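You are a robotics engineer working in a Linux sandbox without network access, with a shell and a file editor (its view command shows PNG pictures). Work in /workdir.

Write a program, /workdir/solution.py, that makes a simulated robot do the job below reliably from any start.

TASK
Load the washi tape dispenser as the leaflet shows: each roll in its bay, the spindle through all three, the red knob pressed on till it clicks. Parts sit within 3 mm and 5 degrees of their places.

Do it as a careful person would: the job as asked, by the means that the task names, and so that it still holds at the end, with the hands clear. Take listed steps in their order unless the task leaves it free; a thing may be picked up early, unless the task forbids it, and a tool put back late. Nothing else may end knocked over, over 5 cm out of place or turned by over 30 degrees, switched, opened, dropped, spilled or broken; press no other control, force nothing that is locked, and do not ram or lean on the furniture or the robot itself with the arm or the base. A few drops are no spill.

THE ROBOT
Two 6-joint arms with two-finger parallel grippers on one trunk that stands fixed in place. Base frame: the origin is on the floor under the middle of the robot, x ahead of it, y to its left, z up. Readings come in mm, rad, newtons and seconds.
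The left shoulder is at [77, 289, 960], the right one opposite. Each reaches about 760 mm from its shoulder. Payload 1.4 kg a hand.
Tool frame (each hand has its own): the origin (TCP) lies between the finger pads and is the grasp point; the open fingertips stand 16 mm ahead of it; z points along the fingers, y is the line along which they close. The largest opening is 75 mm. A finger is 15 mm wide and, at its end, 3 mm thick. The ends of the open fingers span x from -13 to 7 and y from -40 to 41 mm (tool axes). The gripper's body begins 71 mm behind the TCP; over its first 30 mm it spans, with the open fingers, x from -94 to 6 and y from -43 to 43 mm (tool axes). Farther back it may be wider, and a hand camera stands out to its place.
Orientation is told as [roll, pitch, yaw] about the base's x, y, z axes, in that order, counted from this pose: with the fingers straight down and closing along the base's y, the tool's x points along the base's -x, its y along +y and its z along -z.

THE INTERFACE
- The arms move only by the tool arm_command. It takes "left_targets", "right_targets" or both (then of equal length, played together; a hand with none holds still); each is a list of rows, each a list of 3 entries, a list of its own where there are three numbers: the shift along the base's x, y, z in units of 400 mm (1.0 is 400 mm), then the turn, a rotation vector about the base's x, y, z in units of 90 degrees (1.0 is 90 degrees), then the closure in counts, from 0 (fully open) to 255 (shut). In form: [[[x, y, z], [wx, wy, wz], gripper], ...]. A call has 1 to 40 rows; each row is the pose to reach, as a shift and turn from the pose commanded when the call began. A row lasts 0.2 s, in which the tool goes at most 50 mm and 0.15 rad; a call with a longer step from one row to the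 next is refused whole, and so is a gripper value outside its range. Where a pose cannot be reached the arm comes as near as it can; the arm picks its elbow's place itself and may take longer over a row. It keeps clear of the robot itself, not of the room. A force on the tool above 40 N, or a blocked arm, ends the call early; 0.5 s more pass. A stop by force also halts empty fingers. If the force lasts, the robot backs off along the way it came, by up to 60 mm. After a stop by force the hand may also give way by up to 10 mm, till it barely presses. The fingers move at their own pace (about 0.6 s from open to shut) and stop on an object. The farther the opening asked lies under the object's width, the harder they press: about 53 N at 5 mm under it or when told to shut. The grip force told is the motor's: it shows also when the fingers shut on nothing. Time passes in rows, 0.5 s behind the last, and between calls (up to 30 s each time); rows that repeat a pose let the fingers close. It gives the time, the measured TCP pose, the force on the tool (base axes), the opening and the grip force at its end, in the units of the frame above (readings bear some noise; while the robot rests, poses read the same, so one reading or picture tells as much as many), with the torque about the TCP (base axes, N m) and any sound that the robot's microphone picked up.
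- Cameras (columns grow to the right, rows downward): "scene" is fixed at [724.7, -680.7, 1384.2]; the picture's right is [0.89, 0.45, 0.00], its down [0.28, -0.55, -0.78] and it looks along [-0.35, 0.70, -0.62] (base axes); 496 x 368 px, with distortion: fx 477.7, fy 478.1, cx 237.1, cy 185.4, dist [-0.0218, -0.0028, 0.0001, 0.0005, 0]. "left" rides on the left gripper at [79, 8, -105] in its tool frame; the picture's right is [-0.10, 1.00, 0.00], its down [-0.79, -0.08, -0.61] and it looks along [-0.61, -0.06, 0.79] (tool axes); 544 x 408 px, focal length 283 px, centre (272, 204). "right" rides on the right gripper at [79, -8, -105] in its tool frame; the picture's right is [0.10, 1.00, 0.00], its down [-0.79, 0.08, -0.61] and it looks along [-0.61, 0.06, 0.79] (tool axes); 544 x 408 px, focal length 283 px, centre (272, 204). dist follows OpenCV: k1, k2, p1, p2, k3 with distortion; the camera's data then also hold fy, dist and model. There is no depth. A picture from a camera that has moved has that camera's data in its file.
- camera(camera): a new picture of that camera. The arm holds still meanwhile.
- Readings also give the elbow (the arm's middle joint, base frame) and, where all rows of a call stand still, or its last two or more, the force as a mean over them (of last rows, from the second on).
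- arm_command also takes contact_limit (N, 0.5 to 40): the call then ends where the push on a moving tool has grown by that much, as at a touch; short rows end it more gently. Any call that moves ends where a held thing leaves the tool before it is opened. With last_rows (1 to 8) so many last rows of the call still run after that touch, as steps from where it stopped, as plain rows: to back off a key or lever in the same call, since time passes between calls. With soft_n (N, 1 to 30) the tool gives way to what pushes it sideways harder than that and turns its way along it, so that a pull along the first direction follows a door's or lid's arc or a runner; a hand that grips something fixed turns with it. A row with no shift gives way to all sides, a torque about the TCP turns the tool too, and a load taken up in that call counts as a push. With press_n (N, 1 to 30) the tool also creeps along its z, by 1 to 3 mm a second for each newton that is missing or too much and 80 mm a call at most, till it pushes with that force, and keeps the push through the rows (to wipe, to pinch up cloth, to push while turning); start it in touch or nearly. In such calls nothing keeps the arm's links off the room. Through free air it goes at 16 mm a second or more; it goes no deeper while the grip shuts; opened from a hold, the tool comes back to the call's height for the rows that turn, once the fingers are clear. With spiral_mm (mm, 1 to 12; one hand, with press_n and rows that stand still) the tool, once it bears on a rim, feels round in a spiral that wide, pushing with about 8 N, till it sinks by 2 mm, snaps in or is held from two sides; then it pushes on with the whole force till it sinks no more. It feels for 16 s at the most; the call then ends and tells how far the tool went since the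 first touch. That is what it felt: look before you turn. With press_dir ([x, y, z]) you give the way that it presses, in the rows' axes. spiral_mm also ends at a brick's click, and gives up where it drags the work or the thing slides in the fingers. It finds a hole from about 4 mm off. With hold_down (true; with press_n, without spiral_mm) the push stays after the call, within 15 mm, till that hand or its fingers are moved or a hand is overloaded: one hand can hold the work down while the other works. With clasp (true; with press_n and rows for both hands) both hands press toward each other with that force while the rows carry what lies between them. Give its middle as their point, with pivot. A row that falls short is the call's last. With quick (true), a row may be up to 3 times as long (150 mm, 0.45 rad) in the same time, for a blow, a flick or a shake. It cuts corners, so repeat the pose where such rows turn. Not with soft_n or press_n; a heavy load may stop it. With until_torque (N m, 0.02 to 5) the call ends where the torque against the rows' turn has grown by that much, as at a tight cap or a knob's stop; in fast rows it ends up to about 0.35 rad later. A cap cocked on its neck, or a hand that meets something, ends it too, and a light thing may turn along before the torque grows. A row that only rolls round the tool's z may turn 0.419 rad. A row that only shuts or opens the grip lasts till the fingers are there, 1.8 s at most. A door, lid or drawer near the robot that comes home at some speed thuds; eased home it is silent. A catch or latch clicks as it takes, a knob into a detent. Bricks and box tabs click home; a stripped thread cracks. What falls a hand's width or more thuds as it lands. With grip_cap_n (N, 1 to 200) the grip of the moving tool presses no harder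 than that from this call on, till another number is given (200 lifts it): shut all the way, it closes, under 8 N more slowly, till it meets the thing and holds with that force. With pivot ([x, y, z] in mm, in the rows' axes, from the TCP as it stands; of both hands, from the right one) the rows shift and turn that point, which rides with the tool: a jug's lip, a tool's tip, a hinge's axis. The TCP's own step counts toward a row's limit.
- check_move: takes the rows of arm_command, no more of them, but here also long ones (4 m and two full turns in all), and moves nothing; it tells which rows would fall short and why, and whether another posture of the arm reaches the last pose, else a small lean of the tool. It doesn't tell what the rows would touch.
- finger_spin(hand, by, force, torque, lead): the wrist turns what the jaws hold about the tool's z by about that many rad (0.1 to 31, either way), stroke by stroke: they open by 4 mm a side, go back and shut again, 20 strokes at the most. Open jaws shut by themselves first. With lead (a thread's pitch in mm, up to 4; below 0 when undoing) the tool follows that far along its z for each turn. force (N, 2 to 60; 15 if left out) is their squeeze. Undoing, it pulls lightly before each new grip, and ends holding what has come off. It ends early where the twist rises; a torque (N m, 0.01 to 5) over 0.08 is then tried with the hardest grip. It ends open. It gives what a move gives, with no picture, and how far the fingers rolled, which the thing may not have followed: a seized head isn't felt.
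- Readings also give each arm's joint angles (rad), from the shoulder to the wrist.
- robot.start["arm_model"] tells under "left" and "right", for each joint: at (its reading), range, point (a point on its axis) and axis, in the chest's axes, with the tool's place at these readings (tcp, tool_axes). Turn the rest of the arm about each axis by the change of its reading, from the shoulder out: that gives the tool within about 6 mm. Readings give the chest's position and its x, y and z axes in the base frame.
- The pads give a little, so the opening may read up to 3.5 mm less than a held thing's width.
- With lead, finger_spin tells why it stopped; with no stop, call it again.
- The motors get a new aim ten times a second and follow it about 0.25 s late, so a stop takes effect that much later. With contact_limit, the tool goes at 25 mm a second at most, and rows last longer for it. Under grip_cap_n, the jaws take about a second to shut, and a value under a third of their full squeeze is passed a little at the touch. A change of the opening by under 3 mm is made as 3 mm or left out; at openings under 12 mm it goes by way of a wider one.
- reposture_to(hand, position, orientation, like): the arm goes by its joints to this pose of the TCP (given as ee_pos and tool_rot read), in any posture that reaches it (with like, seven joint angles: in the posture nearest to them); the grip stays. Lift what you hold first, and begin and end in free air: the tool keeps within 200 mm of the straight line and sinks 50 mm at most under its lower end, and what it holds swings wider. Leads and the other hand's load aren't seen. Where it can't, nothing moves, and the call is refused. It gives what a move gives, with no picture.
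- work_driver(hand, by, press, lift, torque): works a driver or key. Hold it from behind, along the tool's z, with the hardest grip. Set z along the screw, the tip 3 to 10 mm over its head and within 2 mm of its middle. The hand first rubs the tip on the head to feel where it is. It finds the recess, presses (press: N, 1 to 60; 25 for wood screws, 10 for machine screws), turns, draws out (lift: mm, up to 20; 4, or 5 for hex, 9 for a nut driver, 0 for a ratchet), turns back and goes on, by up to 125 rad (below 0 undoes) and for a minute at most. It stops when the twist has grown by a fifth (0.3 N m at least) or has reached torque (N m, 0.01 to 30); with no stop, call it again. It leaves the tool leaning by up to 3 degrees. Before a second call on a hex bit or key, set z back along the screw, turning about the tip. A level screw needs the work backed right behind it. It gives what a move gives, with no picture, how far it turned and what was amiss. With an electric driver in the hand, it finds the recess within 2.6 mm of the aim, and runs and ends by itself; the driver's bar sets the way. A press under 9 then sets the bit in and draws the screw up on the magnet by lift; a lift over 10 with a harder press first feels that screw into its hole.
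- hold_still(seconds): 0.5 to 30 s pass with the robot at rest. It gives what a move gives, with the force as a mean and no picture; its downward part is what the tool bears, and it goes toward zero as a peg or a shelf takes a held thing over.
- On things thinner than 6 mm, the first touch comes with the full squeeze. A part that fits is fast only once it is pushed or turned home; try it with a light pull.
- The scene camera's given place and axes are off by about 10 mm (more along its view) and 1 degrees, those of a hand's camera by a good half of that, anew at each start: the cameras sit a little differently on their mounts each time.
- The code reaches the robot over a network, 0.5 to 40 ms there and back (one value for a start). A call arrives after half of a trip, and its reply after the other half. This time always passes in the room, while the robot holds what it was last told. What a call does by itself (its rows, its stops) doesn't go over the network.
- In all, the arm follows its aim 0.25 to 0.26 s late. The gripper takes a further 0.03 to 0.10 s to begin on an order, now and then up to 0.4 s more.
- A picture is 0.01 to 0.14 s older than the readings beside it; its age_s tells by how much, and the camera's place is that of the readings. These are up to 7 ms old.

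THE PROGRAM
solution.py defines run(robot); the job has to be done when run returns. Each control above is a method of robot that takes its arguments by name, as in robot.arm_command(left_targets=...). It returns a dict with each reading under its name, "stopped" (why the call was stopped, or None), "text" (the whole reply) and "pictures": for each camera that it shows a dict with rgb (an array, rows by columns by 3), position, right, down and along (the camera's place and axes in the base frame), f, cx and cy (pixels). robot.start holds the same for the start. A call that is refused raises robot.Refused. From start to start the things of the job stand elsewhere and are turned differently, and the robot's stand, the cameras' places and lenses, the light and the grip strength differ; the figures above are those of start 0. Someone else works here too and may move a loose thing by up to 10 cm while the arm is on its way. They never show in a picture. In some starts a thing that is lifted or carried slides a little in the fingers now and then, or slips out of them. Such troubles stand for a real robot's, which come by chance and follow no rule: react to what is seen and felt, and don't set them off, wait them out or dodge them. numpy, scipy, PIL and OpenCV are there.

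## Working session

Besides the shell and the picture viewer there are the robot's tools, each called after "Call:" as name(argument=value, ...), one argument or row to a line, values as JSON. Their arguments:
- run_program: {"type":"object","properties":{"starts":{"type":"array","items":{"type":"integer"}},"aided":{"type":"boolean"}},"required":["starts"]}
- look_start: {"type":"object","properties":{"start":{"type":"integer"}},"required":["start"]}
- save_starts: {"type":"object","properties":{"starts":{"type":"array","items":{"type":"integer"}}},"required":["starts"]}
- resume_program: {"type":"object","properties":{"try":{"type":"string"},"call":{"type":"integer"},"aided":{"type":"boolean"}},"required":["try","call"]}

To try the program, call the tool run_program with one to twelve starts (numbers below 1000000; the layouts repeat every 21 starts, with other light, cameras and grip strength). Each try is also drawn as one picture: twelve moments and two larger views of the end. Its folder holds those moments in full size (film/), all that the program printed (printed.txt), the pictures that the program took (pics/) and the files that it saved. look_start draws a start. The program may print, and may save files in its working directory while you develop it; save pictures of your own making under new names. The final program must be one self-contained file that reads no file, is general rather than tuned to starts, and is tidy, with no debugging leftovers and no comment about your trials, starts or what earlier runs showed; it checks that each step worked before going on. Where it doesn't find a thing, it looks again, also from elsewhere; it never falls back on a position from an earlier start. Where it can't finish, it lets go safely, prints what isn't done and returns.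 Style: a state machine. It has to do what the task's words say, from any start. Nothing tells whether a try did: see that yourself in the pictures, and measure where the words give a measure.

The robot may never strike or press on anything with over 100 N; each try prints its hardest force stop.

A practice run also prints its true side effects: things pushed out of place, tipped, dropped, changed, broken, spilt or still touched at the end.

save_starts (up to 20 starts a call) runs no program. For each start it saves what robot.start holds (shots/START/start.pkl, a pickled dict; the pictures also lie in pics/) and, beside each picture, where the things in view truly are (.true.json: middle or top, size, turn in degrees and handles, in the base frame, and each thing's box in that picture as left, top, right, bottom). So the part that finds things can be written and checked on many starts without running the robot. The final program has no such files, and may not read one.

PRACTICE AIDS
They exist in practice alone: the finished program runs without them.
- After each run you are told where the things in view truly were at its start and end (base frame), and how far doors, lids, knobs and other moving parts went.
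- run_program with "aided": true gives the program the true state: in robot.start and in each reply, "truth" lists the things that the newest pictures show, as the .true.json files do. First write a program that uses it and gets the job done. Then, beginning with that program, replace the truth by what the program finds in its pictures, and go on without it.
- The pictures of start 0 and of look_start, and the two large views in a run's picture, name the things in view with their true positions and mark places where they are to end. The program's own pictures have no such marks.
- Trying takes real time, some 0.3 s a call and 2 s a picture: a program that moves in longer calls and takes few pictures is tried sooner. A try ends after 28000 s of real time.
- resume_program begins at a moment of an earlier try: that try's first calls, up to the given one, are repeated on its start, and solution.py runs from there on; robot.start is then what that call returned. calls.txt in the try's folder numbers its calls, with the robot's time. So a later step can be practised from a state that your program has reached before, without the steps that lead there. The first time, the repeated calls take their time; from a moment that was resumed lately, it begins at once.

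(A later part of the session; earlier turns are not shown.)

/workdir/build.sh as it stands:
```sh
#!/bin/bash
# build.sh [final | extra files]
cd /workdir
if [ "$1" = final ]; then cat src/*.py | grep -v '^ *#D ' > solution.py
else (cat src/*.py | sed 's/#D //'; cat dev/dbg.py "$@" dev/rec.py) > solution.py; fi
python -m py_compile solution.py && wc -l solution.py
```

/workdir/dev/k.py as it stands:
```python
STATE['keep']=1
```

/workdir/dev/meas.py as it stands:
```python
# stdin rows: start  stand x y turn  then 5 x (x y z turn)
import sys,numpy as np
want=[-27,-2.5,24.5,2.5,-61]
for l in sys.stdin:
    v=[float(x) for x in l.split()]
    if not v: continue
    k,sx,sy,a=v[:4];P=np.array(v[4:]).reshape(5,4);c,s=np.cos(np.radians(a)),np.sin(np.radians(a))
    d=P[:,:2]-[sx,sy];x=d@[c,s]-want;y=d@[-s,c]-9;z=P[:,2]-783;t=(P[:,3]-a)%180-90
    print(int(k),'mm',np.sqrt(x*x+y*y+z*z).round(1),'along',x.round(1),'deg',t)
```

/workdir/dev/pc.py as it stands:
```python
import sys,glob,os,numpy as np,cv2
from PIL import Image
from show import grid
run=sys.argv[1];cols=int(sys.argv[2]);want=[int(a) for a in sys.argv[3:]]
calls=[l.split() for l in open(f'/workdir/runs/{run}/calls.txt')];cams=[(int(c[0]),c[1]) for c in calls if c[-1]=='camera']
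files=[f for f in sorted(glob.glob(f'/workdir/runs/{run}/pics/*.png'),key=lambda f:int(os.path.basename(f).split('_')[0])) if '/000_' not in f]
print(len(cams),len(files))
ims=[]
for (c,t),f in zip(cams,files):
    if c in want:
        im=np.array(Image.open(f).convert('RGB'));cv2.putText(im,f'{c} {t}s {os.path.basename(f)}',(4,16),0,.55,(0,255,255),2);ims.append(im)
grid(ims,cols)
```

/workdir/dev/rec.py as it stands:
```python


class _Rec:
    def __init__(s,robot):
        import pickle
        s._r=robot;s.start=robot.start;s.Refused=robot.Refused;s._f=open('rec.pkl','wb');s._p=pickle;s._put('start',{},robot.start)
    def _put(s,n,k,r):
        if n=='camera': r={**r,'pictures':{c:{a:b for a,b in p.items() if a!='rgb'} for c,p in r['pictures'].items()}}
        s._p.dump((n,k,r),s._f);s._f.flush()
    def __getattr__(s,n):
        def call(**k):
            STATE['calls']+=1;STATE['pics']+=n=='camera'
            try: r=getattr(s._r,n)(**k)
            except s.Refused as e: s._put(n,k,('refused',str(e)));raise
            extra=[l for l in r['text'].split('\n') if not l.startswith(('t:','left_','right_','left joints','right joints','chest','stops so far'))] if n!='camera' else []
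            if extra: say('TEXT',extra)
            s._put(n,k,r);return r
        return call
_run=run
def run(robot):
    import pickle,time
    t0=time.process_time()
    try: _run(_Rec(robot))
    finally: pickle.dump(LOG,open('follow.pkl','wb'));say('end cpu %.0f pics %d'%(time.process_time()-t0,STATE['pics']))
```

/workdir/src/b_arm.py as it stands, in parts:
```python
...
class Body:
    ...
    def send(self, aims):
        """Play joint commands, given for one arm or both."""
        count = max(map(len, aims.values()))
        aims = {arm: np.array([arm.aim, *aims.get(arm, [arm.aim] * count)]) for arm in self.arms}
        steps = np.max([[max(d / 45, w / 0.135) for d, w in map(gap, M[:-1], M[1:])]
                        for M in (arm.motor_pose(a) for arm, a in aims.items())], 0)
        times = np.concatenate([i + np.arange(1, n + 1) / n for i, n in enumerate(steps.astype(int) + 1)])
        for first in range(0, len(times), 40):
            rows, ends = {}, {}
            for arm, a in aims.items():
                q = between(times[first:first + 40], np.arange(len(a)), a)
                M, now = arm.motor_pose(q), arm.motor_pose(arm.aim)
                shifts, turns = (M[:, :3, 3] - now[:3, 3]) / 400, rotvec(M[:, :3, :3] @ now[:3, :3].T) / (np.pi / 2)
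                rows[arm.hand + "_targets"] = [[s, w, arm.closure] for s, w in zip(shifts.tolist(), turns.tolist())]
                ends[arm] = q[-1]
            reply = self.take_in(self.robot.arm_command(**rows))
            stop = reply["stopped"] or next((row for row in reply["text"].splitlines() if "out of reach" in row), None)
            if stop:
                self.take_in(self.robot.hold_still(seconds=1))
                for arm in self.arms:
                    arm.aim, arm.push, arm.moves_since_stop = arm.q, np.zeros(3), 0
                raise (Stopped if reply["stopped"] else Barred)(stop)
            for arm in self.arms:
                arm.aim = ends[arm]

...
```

View /workdir/v/a.png

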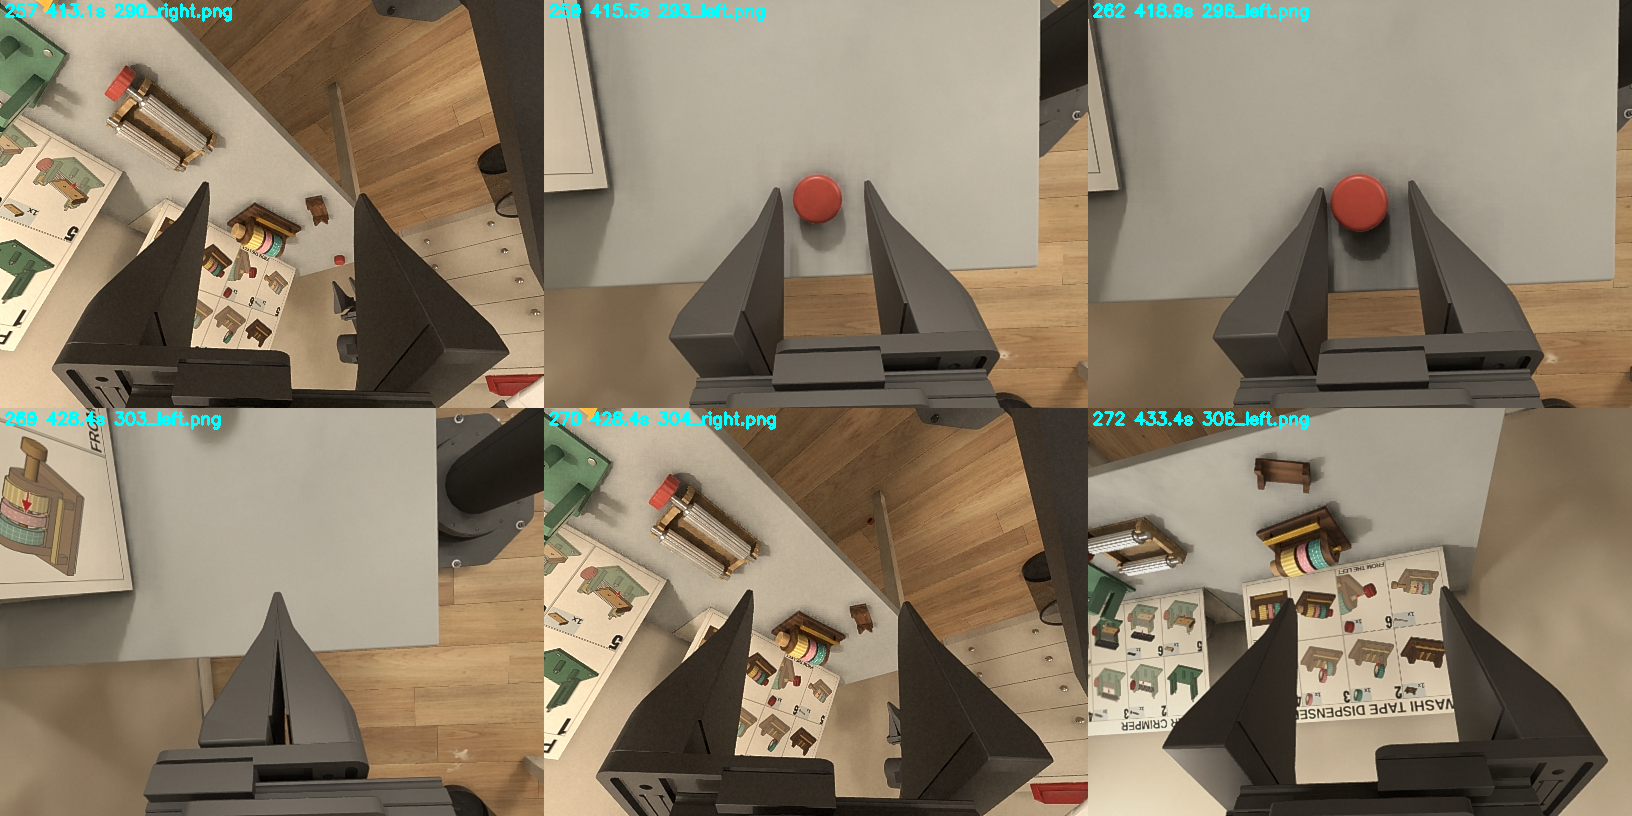

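Call:
run_program(
  starts=[160,161,162,163,164,165,166,167,168,169,170,171],
)

```text
start 160: the program ran to its end; ended at 484 s after 303 calls; force stops 0; side effects: none; picture: runs/042_start160/film.png
truly, at the start (base frame, mm): dispenser stand middle [547.0, 68.0, 772.0], turned 41.0 degrees; teal washi roll middle [429.0, 178.0, 750.0], turned -144.0 degrees; pink washi roll middle [276.0, 226.0, 748.0], turned 136.0 degrees; yellow washi roll middle [330.0, 75.0, 753.0], turned -165.0 degrees; spindle middle [452.0, -5.0, 764.0], turned -41.0 degrees; red end knob middle [339.0, 251.0, 749.0], turned 152.0 degrees; dispenser leaflet middle [617.0, 235.0, 880.0], turned -45.0 degrees; spindle rest middle [456.0, -9.0, 752.0], turned -41.0 degrees
truly, at the end (base frame, mm): dispenser stand middle [499.0, 80.0, 772.0], turned -50.0 degrees; teal washi roll middle [488.0, 107.0, 783.0], turned -140.0 degrees; pink washi roll middle [504.0, 88.0, 783.0], turned 40.0 degrees; yellow washi roll middle [521.0, 67.0, 783.0], turned -140.0 degrees; spindle middle [507.0, 84.0, 783.0], turned -140.0 degrees; red end knob middle [467.0, 133.0, 783.0], turned -140.0 degrees; dispenser leaflet middle [617.0, 235.0, 880.0], turned -45.0 degrees; spindle rest middle [456.0, -9.0, 752.0], turned -41.0 degrees

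start 161: the program ran to its end; ended at 472 s after 280 calls; force stops 0; side effects: none; picture: runs/042_start161/film.png
truly, at the start (base frame, mm): dispenser stand middle [539.0, 63.0, 772.0], turned -171.0 degrees; teal washi roll middle [542.0, 164.0, 750.0], turned 1.0 degrees; pink washi roll middle [560.0, 234.0, 748.0], turned 108.0 degrees; yellow washi roll middle [596.0, -43.0, 753.0], turned 19.0 degrees; spindle middle [533.0, -133.0, 764.0], turned -87.0 degrees; red end knob middle [475.0, -46.0, 749.0], turned 129.0 degrees; bearing block middle [467.0, -460.0, 752.0], turned -90.0 degrees; bearing block middle [467.0, -520.0, 752.0], turned -90.0 degrees; red-wheeled roller middle [490.0, -301.0, 767.0], turned 60.0 degrees; roller rest middle [522.0, -290.0, 754.0], turned -90.0 degrees; plain fluted roller middle [554.0, -290.0, 767.0], turned 42.0 degrees; feed plate middle [497.0, -650.0, 750.0], turned -90.0 degrees; dispenser leaflet middle [736.0, 62.0, 880.0], turned -88.0 degrees
truly, at the end (base frame, mm): dispenser stand middle [539.0, 37.0, 772.0], turned -71.0 degrees; teal washi roll middle [538.0, 66.0, 783.0], turned -161.0 degrees; pink washi roll middle [546.0, 42.0, 783.0], turned 19.0 degrees; yellow washi roll middle [555.0, 17.0, 783.0], turned -161.0 degrees; spindle middle [548.0, 38.0, 783.0], turned -161.0 degrees; red end knob middle [527.0, 98.0, 783.0], turned -161.0 degrees; red-wheeled roller middle [490.0, -301.0, 767.0], turned 60.0 degrees; bearing block middle [467.0, -460.0, 752.0], turned -90.0 degrees; roller rest middle [522.0, -290.0, 754.0], turned -90.0 degrees; plain fluted roller middle [554.0, -290.0, 767.0], turned 42.0 degrees; bearing block middle [467.0, -520.0, 752.0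], turned -90.0 degrees; spindle rest middle [532.0, -140.0, 752.0], turned -87.0 degrees

start 162: the program ran to its end; ended at 479 s after 293 calls; force stops 0; side effects: none; picture: runs/042_start162/film.png
truly, at the start (base frame, mm): dispenser stand middle [535.0, 62.0, 772.0], turned 134.0 degrees; teal washi roll middle [409.0, 194.0, 750.0], turned -11.0 degrees; pink washi roll middle [274.0, 212.0, 748.0], turned 89.0 degrees; yellow washi roll middle [334.0, 157.0, 753.0], turned 56.0 degrees; spindle middle [457.0, -14.0, 764.0], turned -57.0 degrees; red end knob middle [375.0, 77.0, 749.0], turned 159.0 degrees; spindle rest middle [461.0, -19.0, 752.0], turned -57.0 degrees; dispenser leaflet middle [649.0, 167.0, 880.0], turned -47.0 degrees
truly, at the end (base frame, mm): dispenser stand middle [476.0, 101.0, 772.0], turned -50.0 degrees; teal washi roll middle [466.0, 128.0, 783.0], turned 40.0 degrees; pink washi roll middle [482.0, 108.0, 783.0], turned -140.0 degrees; yellow washi roll middle [499.0, 89.0, 783.0], turned 40.0 degrees; spindle middle [485.0, 105.0, 783.0], turned -140.0 degrees; red end knob middle [444.0, 154.0, 783.0], turned -140.0 degrees; spindle rest middle [460.0, -20.0, 752.0], turned -58.0 degrees; dispenser leaflet middle [649.0, 167.0, 880.0], turned -47.0 degrees

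start 163: the program ran to its end; ended at 521 s after 316 calls; force stops 0; side effects: none; picture: runs/042_start163/film.png
truly, at the start (base frame, mm): dispenser stand middle [508.0, 17.0, 772.0], turned -53.0 degrees; teal washi roll middle [445.0, 131.0, 750.0], turned -125.0 degrees; pink washi roll middle [386.0, 177.0, 748.0], turned -131.0 degrees; yellow washi roll middle [280.0, 9.0, 753.0], turned 57.0 degrees; spindle middle [574.0, -175.0, 764.0], turned -47.0 degrees; red end knob middle [629.0, -130.0, 749.0], turned 56.0 degrees; spindle rest middle [578.0, -180.0, 752.0], turned -47.0 degrees; dispenser leaflet middle [625.0, 139.0, 880.0], turned -47.0 degrees; red-wheeled roller middle [701.0, -291.0, 767.0], turned 105.0 degrees; roller rest middle [716.0, -260.0, 754.0], turned -45.0 degrees; plain fluted roller middle [738.0, -238.0, 767.0], turned 87.0 degrees
truly, at the end (base frame, mm): dispenser stand middle [501.0, 1.0, 772.0], turned -40.0 degrees; teal washi roll middle [486.0, 26.0, 783.0], turned 50.0 degrees; pink washi roll middle [506.0, 9.0, 783.0], turned -130.0 degrees; yellow washi roll middle [525.0, -7.0, 783.0], turned 50.0 degrees; spindle middle [509.0, 6.0, 783.0], turned -130.0 degrees; red end knob middle [461.0, 47.0, 783.0], turned -130.0 degrees; spindle rest middle [578.0, -180.0, 752.0], turned -47.0 degrees; dispenser leaflet middle [625.0, 139.0, 880.0], turned -47.0 degrees
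fetch: the teal isn't where it was expected

start 164: the program ran to its end; ended at 649 s after 408 calls; force stops 0; side effects: none; picture: runs/042_start164/film.png
truly, at the start (base frame, mm): dispenser stand middle [567.0, -43.0, 772.0], turned -87.0 degrees; teal washi roll middle [566.0, -228.0, 750.0], turned 133.0 degrees; pink washi roll middle [566.0, 125.0, 748.0], turned 86.0 degrees; yellow washi roll middle [460.0, 42.0, 753.0], turned -44.0 degrees; spindle middle [451.0, -77.0, 764.0], turned -76.0 degrees; red end knob middle [469.0, 116.0, 749.0], turned -176.0 degrees; red-wheeled roller middle [490.0, -401.0, 767.0], turned 60.0 degrees; bearing block middle [467.0, -560.0, 752.0], turned -90.0 degrees; roller rest middle [522.0, -390.0, 754.0], turned -90.0 degrees; plain fluted roller middle [554.0, -390.0, 767.0], turned 42.0 degrees
truly, at the end (base frame, mm): dispenser stand middle [559.0, -15.0, 772.0], turned -90.0 degrees; teal washi roll middle [568.0, 12.0, 783.0], turned -180.0 degrees; pink washi roll middle [568.0, -12.0, 783.0], turned 0.0 degrees; yellow washi roll middle [569.0, -40.0, 783.0], turned -180.0 degrees; spindle middle [568.0, -18.0, 783.0], turned -180.0 degrees; red end knob middle [568.0, 45.0, 783.0], turned -180.0 degrees; red-wheeled roller middle [490.0, -401.0, 767.0], turned 60.0 degrees; roller rest middle [522.0, -390.0, 754.0], turned -90.0 degrees; plain fluted roller middle [554.0, -390.0, 767.0], turned 42.0 degrees; spindle rest middle [452.0, -83.0, 752.0], turned -77.0 degrees; bearing block middle [467.0, -560.0, 752.0], turned -90.0 degrees; bearing block middle [467.0, -620.0, 752.0], turned -90.0 degrees
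set_down: the stand isn't where it was expected
set_down: the stand isn't where it was expected
set_down: the stand isn't where it was expected
set_down: the stand isn't where it was expected
set_down: the stand isn't where it was expected
fetch: the teal isn't where it was expected

start 165: the program ran to its end; ended at 422 s after 262 calls; force stops 0; side effects: none; picture: runs/042_start165/film.png
truly, at the start (base frame, mm): dispenser stand middle [554.0, -10.0, 772.0], turned -44.0 degrees; teal washi roll middle [384.0, 41.0, 750.0], turned -157.0 degrees; pink washi roll middle [403.0, 155.0, 748.0], turned -46.0 degrees; yellow washi roll middle [431.0, -56.0, 753.0], turned 168.0 degrees; spindle middle [535.0, -142.0, 764.0], turned -66.0 degrees; red end knob middle [356.0, 112.0, 749.0], turned -22.0 degrees; spindle rest middle [538.0, -148.0, 752.0], turned -66.0 degrees; dispenser leaflet middle [652.0, 129.0, 880.0], turned -45.0 degrees
truly, at the end (base frame, mm): dispenser stand middle [480.0, 64.0, 772.0], turned -49.0 degrees; teal washi roll middle [468.0, 91.0, 783.0], turned -139.0 degrees; pink washi roll middle [484.0, 72.0, 783.0], turned 41.0 degrees; yellow washi roll middle [502.0, 52.0, 783.0], turned -139.0 degrees; spindle middle [488.0, 68.0, 783.0], turned -139.0 degrees; red end knob middle [447.0, 116.0, 783.0], turned 41.0 degrees; spindle rest middle [537.0, -148.0, 752.0], turned -66.0 degrees; dispenser leaflet middle [652.0, 129.0, 880.0], turned -45.0 degrees

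start 166: the program ran to its end; ended at 429 s after 270 calls; force stops 0; side effects: none; picture: runs/042_start166/film.png
truly, at the start (base frame, mm): dispenser stand middle [572.0, 46.0, 772.0], turned -49.0 degrees; teal washi roll middle [414.0, 177.0, 750.0], turned 179.0 degrees; pink washi roll middle [337.0, 96.0, 748.0], turned -144.0 degrees; yellow washi roll middle [419.0, 47.0, 753.0], turned 70.0 degrees; spindle middle [490.0, -83.0, 764.0], turned -41.0 degrees; red end knob middle [497.0, 149.0, 749.0], turned 178.0 degrees; spindle rest middle [494.0, -87.0, 752.0], turned -41.0 degrees; dispenser leaflet middle [677.0, 159.0, 880.0], turned -46.0 degrees
truly, at the end (base frame, mm): dispenser stand middle [543.0, 18.0, 772.0], turned -50.0 degrees; teal washi roll middle [532.0, 46.0, 783.0], turned -140.0 degrees; pink washi roll middle [548.0, 26.0, 783.0], turned -140.0 degrees; yellow washi roll middle [564.0, 6.0, 783.0], turned -140.0 degrees; spindle middle [551.0, 22.0, 783.0], turned -140.0 degrees; red end knob middle [511.0, 71.0, 783.0], turned -140.0 degrees; spindle rest middle [493.0, -88.0, 752.0], turned -42.0 degrees; dispenser leaflet middle [677.0, 159.0, 880.0], turned -46.0 degrees

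start 167: the program ran to its end; ended at 522 s after 326 calls; force stops 0; side effects: none; picture: runs/042_start167/film.png
truly, at the start (base frame, mm): dispenser stand middle [553.0, 0.0, 772.0], turned -43.0 degrees; teal washi roll middle [435.0, 80.0, 750.0], turned -53.0 degrees; pink washi roll middle [366.0, 159.0, 748.0], turned 11.0 degrees; yellow washi roll middle [404.0, -17.0, 753.0], turned -66.0 degrees; spindle middle [517.0, -154.0, 764.0], turned -36.0 degrees; red end knob middle [579.0, -121.0, 749.0], turned 0.0 degrees; spindle rest middle [522.0, -158.0, 752.0], turned -36.0 degrees; dispenser leaflet middle [689.0, 95.0, 880.0], turned -44.0 degrees
truly, at the end (base frame, mm): dispenser stand middle [542.0, -2.0, 772.0], turned -50.0 degrees; teal washi roll middle [532.0, 25.0, 783.0], turned 40.0 degrees; pink washi roll middle [548.0, 5.0, 783.0], turned 40.0 degrees; yellow washi roll middle [565.0, -15.0, 783.0], turned 40.0 degrees; spindle middle [551.0, 2.0, 783.0], turned -141.0 degrees; red end knob middle [511.0, 50.0, 783.0], turned -140.0 degrees; spindle rest middle [522.0, -158.0, 752.0], turned -36.0 degrees

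start 168: the program ran to its end; ended at 469 s after 287 calls; force stops 0; side effects: none; picture: runs/042_start168/film.png
truly, at the start (base frame, mm): dispenser stand middle [545.0, -85.0, 772.0], turned -52.0 degrees; teal washi roll middle [451.0, 3.0, 750.0], turned -26.0 degrees; pink washi roll middle [401.0, 122.0, 748.0], turned 96.0 degrees; yellow washi roll middle [342.0, -7.0, 753.0], turned 59.0 degrees; spindle middle [544.0, -234.0, 764.0], turned -43.0 degrees; red end knob middle [421.0, -163.0, 749.0], turned 37.0 degrees; spindle rest middle [549.0, -238.0, 752.0], turned -43.0 degrees; dispenser leaflet middle [652.0, 58.0, 880.0], turned -45.0 degrees
truly, at the end (base frame, mm): dispenser stand middle [544.0, -84.0, 772.0], turned -52.0 degrees; teal washi roll middle [534.0, -57.0, 783.0], turned 38.0 degrees; pink washi roll middle [550.0, -77.0, 783.0], turned -142.0 degrees; yellow washi roll middle [565.0, -97.0, 783.0], turned 38.0 degrees; spindle middle [552.0, -80.0, 783.0], turned -142.0 degrees; red end knob middle [513.0, -31.0, 783.0], turned -142.0 degrees; spindle rest middle [549.0, -238.0, 752.0], turned -42.0 degrees
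fetch: the yellow isn't where it was expected

start 169: the program ran to its end; ended at 479 s after 290 calls; force stops 0; side effects: none; picture: runs/042_start169/film.png
truly, at the start (base frame, mm): dispenser stand middle [508.0, -29.0, 772.0], turned -38.0 degrees; teal washi roll middle [352.0, 34.0, 750.0], turned -59.0 degrees; pink washi roll middle [379.0, 129.0, 748.0], turned 174.0 degrees; yellow washi roll middle [381.0, -64.0, 753.0], turned -102.0 degrees; spindle middle [464.0, -190.0, 764.0], turned -52.0 degrees; red end knob middle [607.0, -107.0, 749.0], turned -175.0 degrees; spindle rest middle [468.0, -194.0, 752.0], turned -52.0 degrees; dispenser leaflet middle [637.0, 71.0, 880.0], turned -43.0 degrees; red-wheeled roller middle [700.0, -361.0, 767.0], turned 105.0 degrees
truly, at the end (base frame, mm): dispenser stand middle [501.0, -52.0, 772.0], turned -39.0 degrees; teal washi roll middle [486.0, -28.0, 783.0], turned 51.0 degrees; pink washi roll middle [505.0, -44.0, 783.0], turned -129.0 degrees; yellow washi roll middle [525.0, -60.0, 783.0], turned 51.0 degrees; spindle middle [508.0, -47.0, 783.0], turned -129.0 degrees; red end knob middle [459.0, -7.0, 783.0], turned -129.0 degrees; spindle rest middle [468.0, -194.0, 752.0], turned -52.0 degrees

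start 170: the program ran to its end; ended at 487 s after 294 calls; force stops 0; side effects: none; picture: runs/042_start170/film.png
truly, at the start (base frame, mm): dispenser stand middle [510.0, 124.0, 772.0], turned -51.0 degrees; teal washi roll middle [275.0, 114.0, 750.0], turned 42.0 degrees; pink washi roll middle [432.0, 57.0, 748.0], turned 37.0 degrees; yellow washi roll middle [363.0, 145.0, 753.0], turned -105.0 degrees; spindle middle [532.0, -48.0, 764.0], turned -47.0 degrees; red end knob middle [644.0, 26.0, 749.0], turned 21.0 degrees; spindle rest middle [536.0, -52.0, 752.0], turned -47.0 degrees; dispenser leaflet middle [617.0, 235.0, 880.0], turned -45.0 degrees
truly, at the end (base frame, mm): dispenser stand middle [511.0, 125.0, 772.0], turned -50.0 degrees; teal washi roll middle [500.0, 152.0, 783.0], turned 40.0 degrees; pink washi roll middle [516.0, 133.0, 783.0], turned 40.0 degrees; yellow washi roll middle [533.0, 112.0, 783.0], turned 40.0 degrees; spindle middle [519.0, 129.0, 783.0], turned -140.0 degrees; red end knob middle [478.0, 177.0, 783.0], turned -140.0 degrees; dispenser leaflet middle [617.0, 235.0, 880.0], turned -45.0 degrees; spindle rest middle [536.0, -52.0, 752.0], turned -47.0 degrees
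fetch: stopped in row 9 (left hand): the held thing left the tool; the commanded pose is now the measured one

start 171: the program ran to its end; ended at 407 s after 247 calls; force stops 0; side effects: none; picture: runs/042_start171/film.png
truly, at the start (base frame, mm): dispenser stand middle [587.0, 23.0, 772.0], turned -61.0 degrees; teal washi roll middle [354.0, 124.0, 750.0], turned -56.0 degrees; pink washi roll middle [433.0, 219.0, 748.0], turned -170.0 degrees; yellow washi roll middle [374.0, 30.0, 753.0], turned -135.0 degrees; spindle middle [517.0, -75.0, 764.0], turned -56.0 degrees; red end knob middle [448.0, 3.0, 749.0], turned -129.0 degrees; spindle rest middle [521.0, -80.0, 752.0], turned -56.0 degrees; dispenser leaflet middle [652.0, 200.0, 880.0], turned -45.0 degrees
truly, at the end (base frame, mm): dispenser stand middle [499.0, 61.0, 772.0], turned -40.0 degrees; teal washi roll middle [483.0, 86.0, 783.0], turned 50.0 degrees; pink washi roll middle [503.0, 69.0, 783.0], turned -130.0 degrees; yellow washi roll middle [523.0, 53.0, 783.0], turned -130.0 degrees; spindle middle [507.0, 66.0, 783.0], turned -130.0 degrees; red end knob middle [458.0, 107.0, 783.0], turned 50.0 degrees; spindle rest middle [520.0, -80.0, 752.0], turned -57.0 degrees; dispenser leaflet middle [652.0, 200.0, 880.0], turned -45.0 degrees
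```

```bash
cd /workdir; cmp solution.py /tmp/final_041.py && echo same; grep -n -i "trial\|start [0-9]\|layout\|debug\|earlier\|TODO\|practice\|aided" solution.py; grep -n "^import\|^from" solution.py; sed -n 1,24p solution.py; python -m pyflakes solution.py 2>&1 | head
```

```text
same
11:from collections import Counter
12:from contextlib import suppress
13:from dataclasses import dataclass
14:from functools import cache
16:import cv2
17:import numpy as np
18:from scipy.sparse.csgraph import dijkstra
19:from scipy.spatial import ConvexHull
20:from scipy.spatial.distance import cdist
21:from scipy.spatial.transform import Rotation
"""Loads the washi tape dispenser: teal, pink and yellow roll, then the spindle, then the red knob.

The things are found and followed by fitting models of their edges to the pictures of the two hand
cameras. One Kalman filter holds their poses together with the errors of both arms, so that every look
also calibrates the hands. The planner picks grips and routes, and moves the stand or a part first where
the arms can't work on it as it lies. The state machine is the class Job, at the end of this file.

Lengths are in mm, angles in rad and forces in N; a pose is a 4 x 4 matrix.
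"""

from collections import Counter
from contextlib import suppress
from dataclasses import dataclass
from functools import cache

import cv2
import numpy as np
from scipy.sparse.csgraph import dijkstra
from scipy.spatial import ConvexHull
from scipy.spatial.distance import cdist
from scipy.spatial.transform import Rotation

DEG = np.pi / 180
HANDS = ("left", "right")
python3.13: No module named pyflakes
```

```bash
cd /workdir; python dev/meas.py <<'E'
160 499 80 -50 488 107 783 -140 504 88 783 40 521 67 783 -140 507 84 783 -140 467 133 783 -140
161 539 37 -71 538 66 783 -161 546 42 783 19 555 17 783 -161 548 38 783 -161 527 98 783 -161
162 476 101 -50 466 128 783 40 482 108 783 -140 499 89 783 40 485 105 783 -140 444 154 783 -140
163 501 1 -40 486 26 783 50 506 9 783 -130 525 -7 783 50 509 6 783 -130 461 47 783 -130
164 559 -15 -90 568 12 783 -180 568 -12 783 0 569 -40 783 -180 568 -18 783 -180 568 45 783 -180
165 480 64 -49 468 91 783 -139 484 72 783 41 502 52 783 -139 488 68 783 -139 447 116 783 41
166 543 18 -50 532 46 783 -140 548 26 783 -140 564 6 783 -140 551 22 783 -140 511 71 783 -140
167 542 -2 -50 532 25 783 40 548 5 783 40 565 -15 783 40 551 2 783 -141 511 50 783 -140
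168 544 -84 -52 534 -57 783 38 550 -77 783 -142 565 -97 783 38 552 -80 783 -142 513 -31 783 -142
169 501 -52 -39 486 -28 783 51 505 -44 783 -129 525 -60 783 51 508 -47 783 -129 459 -7 783 -129
170 511 125 -50 500 152 783 40 516 133 783 40 533 112 783 40 519 129 783 -140 478 177 783 -140
171 499 61 -40 483 86 783 50 503 69 783 -130 523 53 783 -130 507 66 783 -130 458 107 783 50
E
cd dev; awk '$2<190' ../runs/042_start164/calls.txt | tr '\n' ';' | sed 's/arm_command/A/g; s/camera/c/g; s/ s / /g'; python pc.py 042_start164 3 $(awk '$NF=="camera" && $1>14 && $1<50 {print $1}' ../runs/042_start164/calls.txt | head -12)
```

```text
160 mm [0.8 0.4 0.6 0.5 0.6] along [-0.8 -0.4 -0.4 -0.4 -0.2] deg [0. 0. 0. 0. 0.]
161 mm [0.9 0.8 0.5 0.5 0.8] along [-0.7  0.1 -0.4 -0.5 -0.6] deg [0. 0. 0. 0. 0.]
162 mm [0.7 1.  1.  0.5 0.6] along [-0.1  1.  -0.5  0.2 -0.2] deg [0. 0. 0. 0. 0.]
163 mm [0.8 1.2 1.  0.4 0.9] along [-0.6  1.2 -1.   0.4  0.8] deg [0. 0. 0. 0. 0.]
164 mm [0.  0.5 1.1 0.5 1. ] along [ 0.  -0.5  0.5  0.5  1. ] deg [0. 0. 0. 0. 0.]
165 mm [1.3 1.2 1.  0.4 0.2] along [-1.2 -0.9 -1.  -0.3  0.1] deg [0. 0. 0. 0. 0.]
166 mm [1.6 0.4 1.9 0.5 0.6] along [-1.5 -0.4 -1.8 -0.4 -0.2] deg [0. 0. 0. 0. 0.]
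167 mm [0.7 1.  0.4 0.5 1.4] along [-0.1  1.   0.2  0.2  1.2] deg [ 0.  0.  0. -1.  0.]
168 mm [0.5 0.7 1.4 0.8 0.8] along [-0.4  0.7 -1.3 -0.7  0.1] deg [0. 0. 0. 0. 0.]
169 mm [0.3 0.6 0.8 0.7 0.5] along [ 0.2  0.6 -0.8 -0.2  0. ] deg [0. 0. 0. 0. 0.]
170 mm [0.8 0.4 0.6 0.5 0.9] along [-0.8 -0.4 -0.4 -0.4 -0. ] deg [0. 0. 0. 0. 0.]
171 mm [1.3 0.5 1.  0.4 0.1] along [-1.3  0.4 -1.   0.4  0. ] deg [0. 0. 0. 0. 0.]
1 4.1 A;2 4.1 c;3 4.1 c;4 6.1 A;5 6.1 c;6 6.2 c;7 8.1 A;8 8.1 c;9 8.2 c;10 34.8 A;11 38.4 A;12 38.5 c;13 38.5 c;14 41.3 A;15 41.3 c;16 43.3 A;17 44.9 A;18 46.2 A;19 46.2 c;20 47.5 A;21 49.7 A;22 52.0 A;23 52.1 c;24 53.6 A;25 53.6 c;26 53.7 c;27 56.4 A;28 57.9 A;29 58.0 c;30 60.3 A;31 62.4 A;32 63.6 A;33 65.9 A;34 65.9 c;35 76.8 A;36 76.8 c;37 76.8 c;38 79.6 A;39 79.6 c;40 81.6 A;41 83.1 A;42 84.5 A;43 84.5 c;44 85.8 A;45 88.0 A;46 90.1 A;47 90.1 c;48 91.7 A;49 91.7 c;50 91.7 c;51 94.8 A;52 96.6 A;53 98.3 A;54 100.0 A;55 100.1 c;56 102.6 A;57 104.8 A;58 104.8 c;59 104.8 c;60 107.8 A;61 107.8 c;62 111.6 A;63 112.9 A;64 113.0 c;65 113.0 c;66 116.0 A;67 117.7 A;68 119.5 A;69 121.2 A;70 121.2 c;71 123.7 A;72 125.9 A;73 125.9 c;74 125.9 c;75 128.9 A;76 128.9 c;77 132.6 A;78 133.9 A;79 133.9 c;80 134.0 c;81 137.0 A;82 138.5 A;83 140.0 A;84 141.6 A;85 141.6 c;86 144.1 A;87 146.2 A;88 146.2 c;89 146.3 c;90 149.2 A;91 149.3 c;92 152.9 A;93 152.9 c;94 152.9 c;95 156.1 A;96 157.7 A;97 159.3 A;98 160.8 A;99 160.9 c;100 163.5 A;101 165.6 A;102 165.6 c;103 165.7 c;104 168.6 A;105 168.7 c;106 172.7 A;107 172.7 c;108 172.8 c;109 176.2 A;110 177.7 A;111 179.0 A;112 180.4 A;113 180.4 c;114 182.9 A;115 185.2 A;116 185.2 c;117 185.3 c;118 188.2 A;119 188.2 c;161 161
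```

View /workdir/v/a.png

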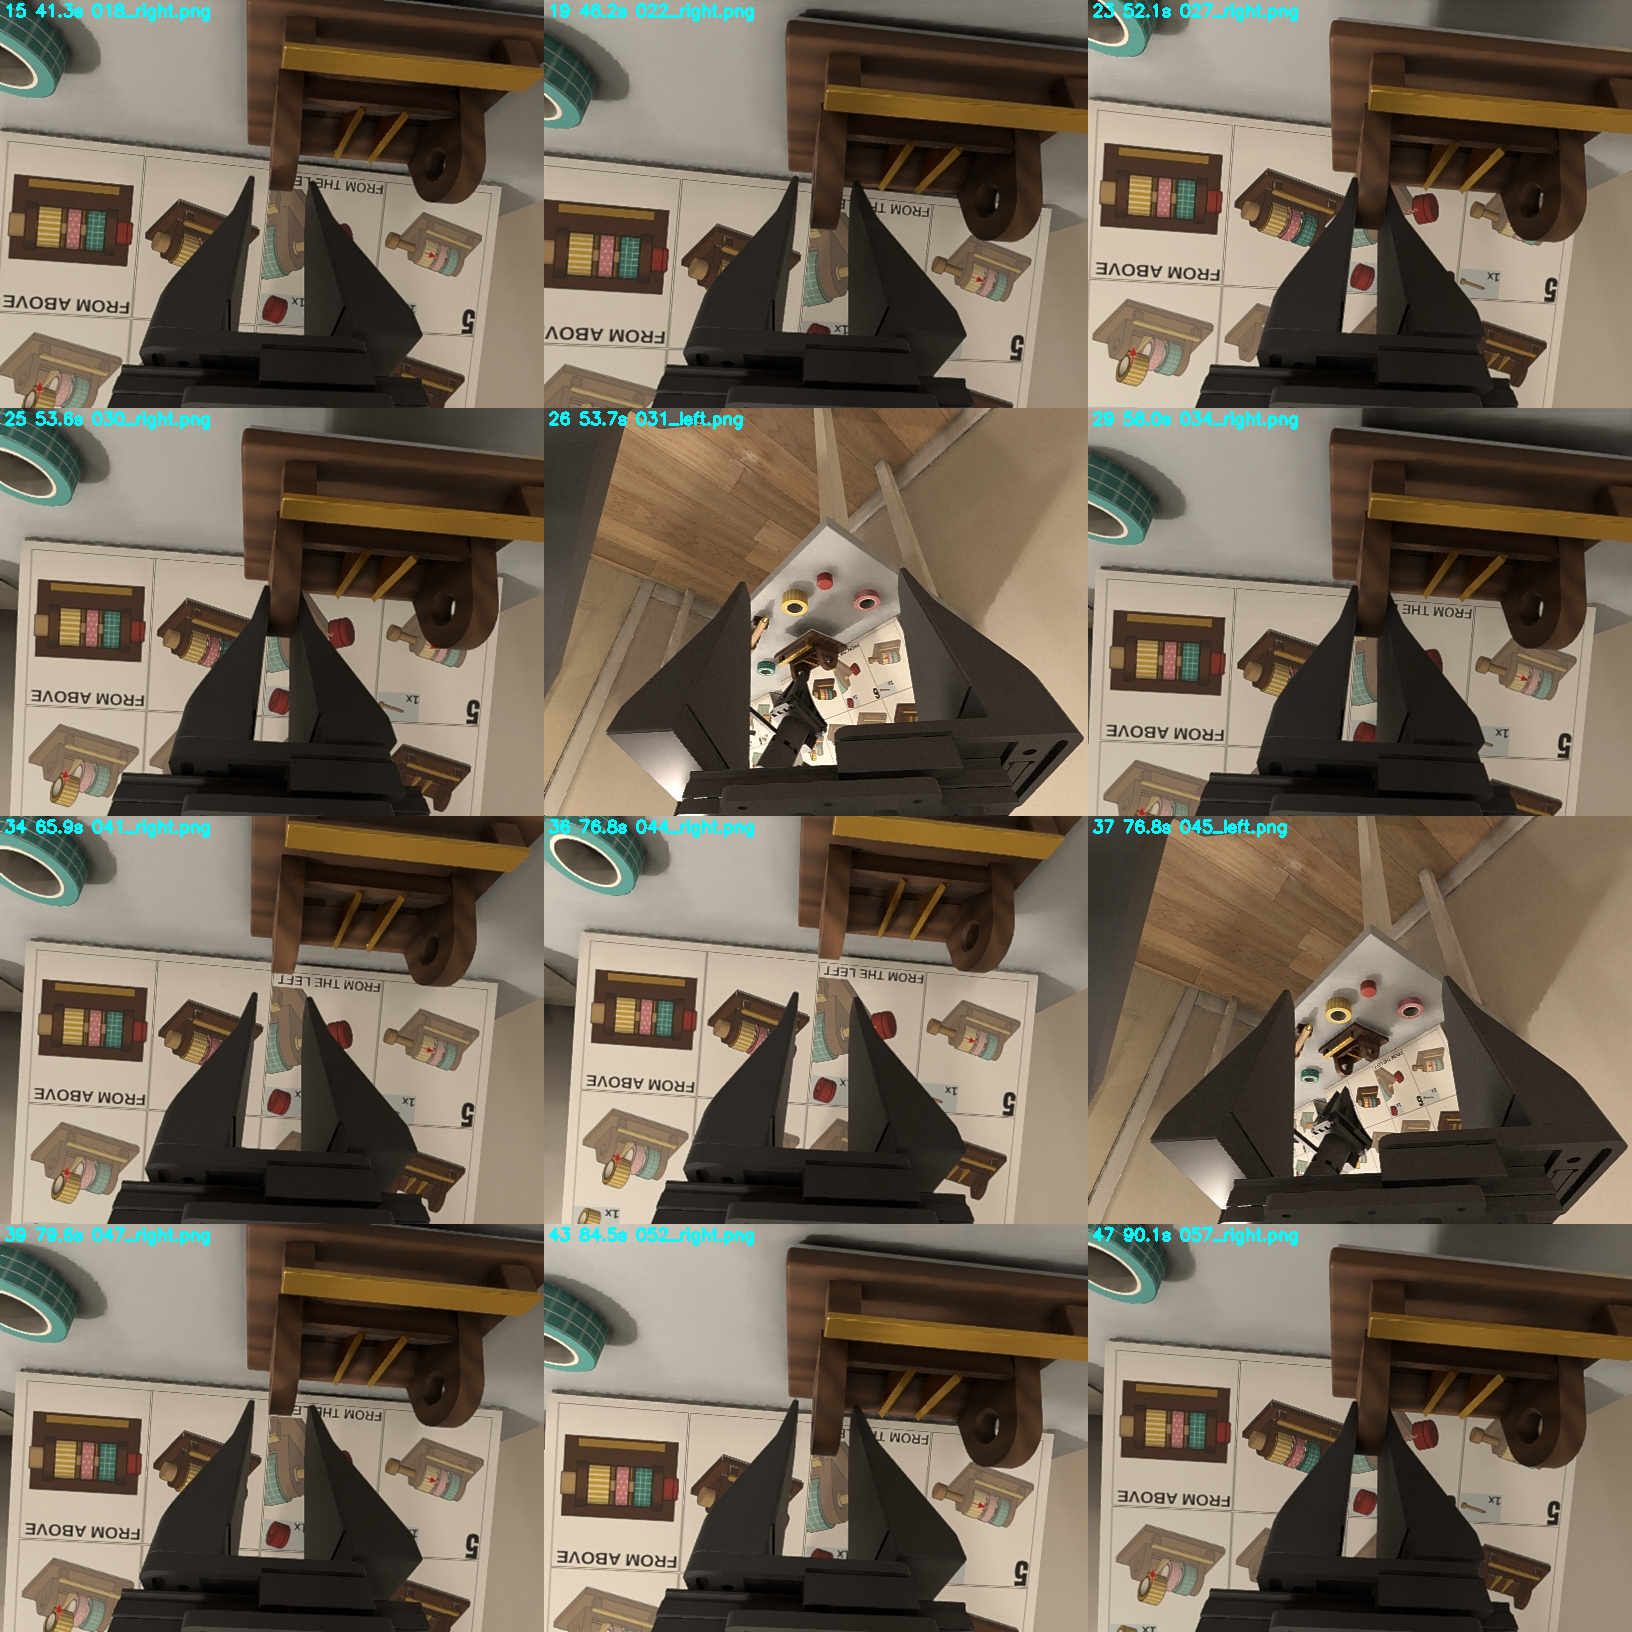

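```bash
cd /workdir/dev; python pc.py 042_start164 3 49 55 58 70 85 113; cd ..; ./build.sh dev/k.py
```

```text
161 161
2416 solution.py
```

View /workdir/v/a.png

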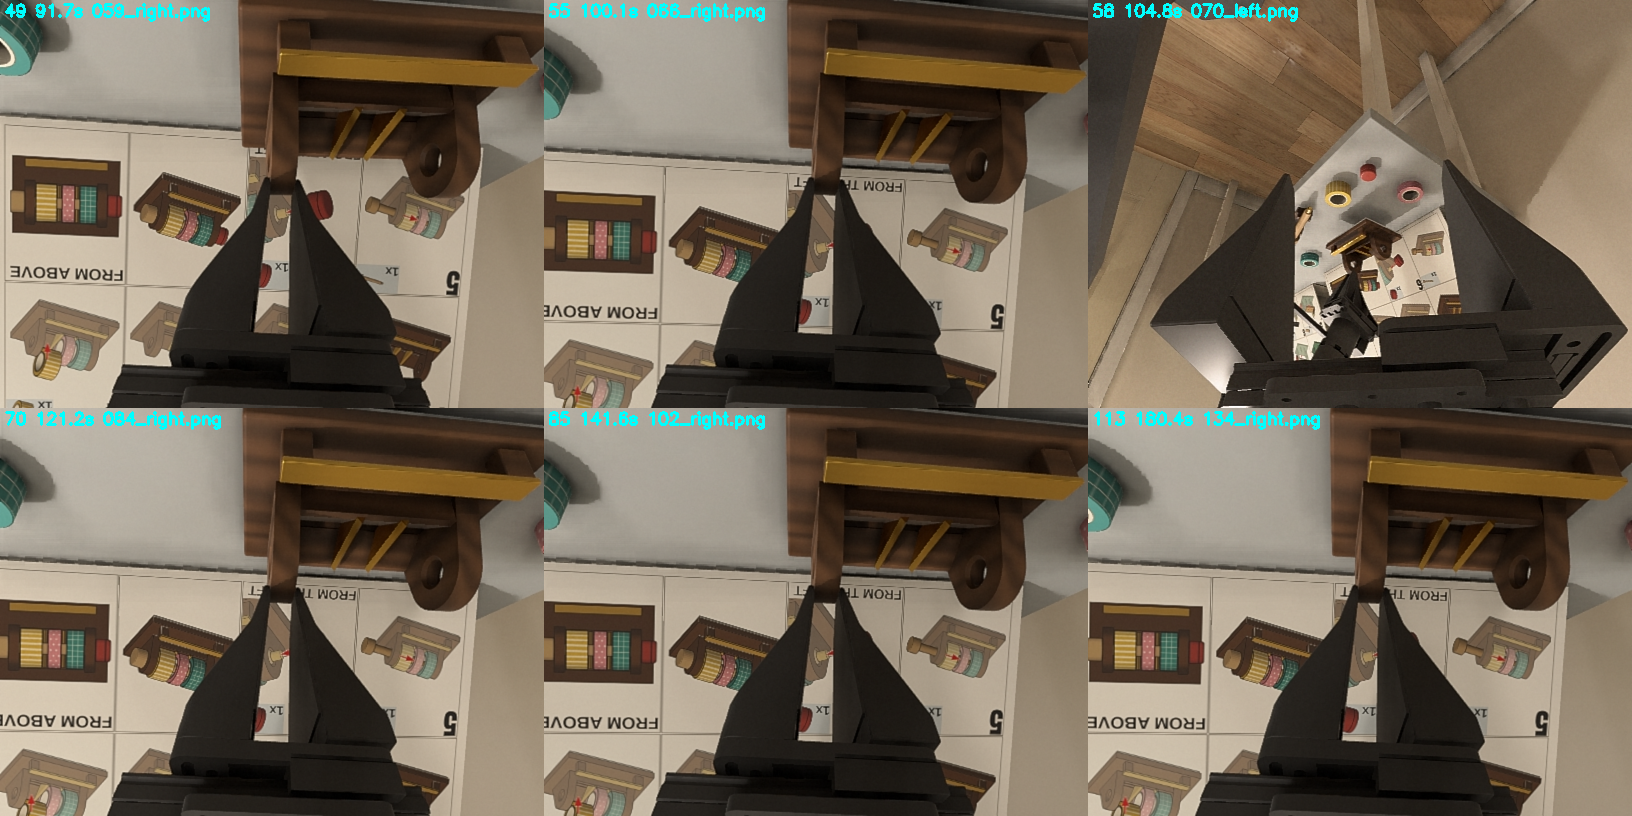

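Call:
run_program(
  starts=[164],
  aided=true,
)

```text
start 164: the program ran to its end; ended at 408 s after 249 calls; force stops 0; side effects: none; picture: runs/043_start164/film.png
truly, at the start (base frame, mm): dispenser stand middle [567.0, -43.0, 772.0], turned -87.0 degrees; teal washi roll middle [566.0, -228.0, 750.0], turned 133.0 degrees; pink washi roll middle [566.0, 125.0, 748.0], turned 86.0 degrees; yellow washi roll middle [460.0, 42.0, 753.0], turned -44.0 degrees; spindle middle [451.0, -77.0, 764.0], turned -76.0 degrees; red end knob middle [469.0, 116.0, 749.0], turned -176.0 degrees; red-wheeled roller middle [490.0, -401.0, 767.0], turned 60.0 degrees; bearing block middle [467.0, -560.0, 752.0], turned -90.0 degrees; roller rest middle [522.0, -390.0, 754.0], turned -90.0 degrees; plain fluted roller middle [554.0, -390.0, 767.0], turned 42.0 degrees
truly, at the end (base frame, mm): dispenser stand middle [562.0, -37.0, 772.0], turned -90.0 degrees; teal washi roll middle [571.0, -10.0, 783.0], turned 180.0 degrees; pink washi roll middle [571.0, -34.0, 783.0], turned 180.0 degrees; yellow washi roll middle [571.0, -61.0, 783.0], turned 180.0 degrees; spindle middle [571.0, -39.0, 783.0], turned 180.0 degrees; red end knob middle [571.0, 24.0, 783.0], turned 180.0 degrees; red-wheeled roller middle [490.0, -401.0, 767.0], turned 60.0 degrees; roller rest middle [522.0, -390.0, 754.0], turned -90.0 degrees; plain fluted roller middle [554.0, -390.0, 767.0], turned 42.0 degrees; spindle rest middle [452.0, -83.0, 752.0], turned -77.0 degrees; bearing block middle [467.0, -560.0, 752.0], turned -90.0 degrees; bearing block middle [467.0, -620.0, 752.0], turned -90.0 degrees
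```

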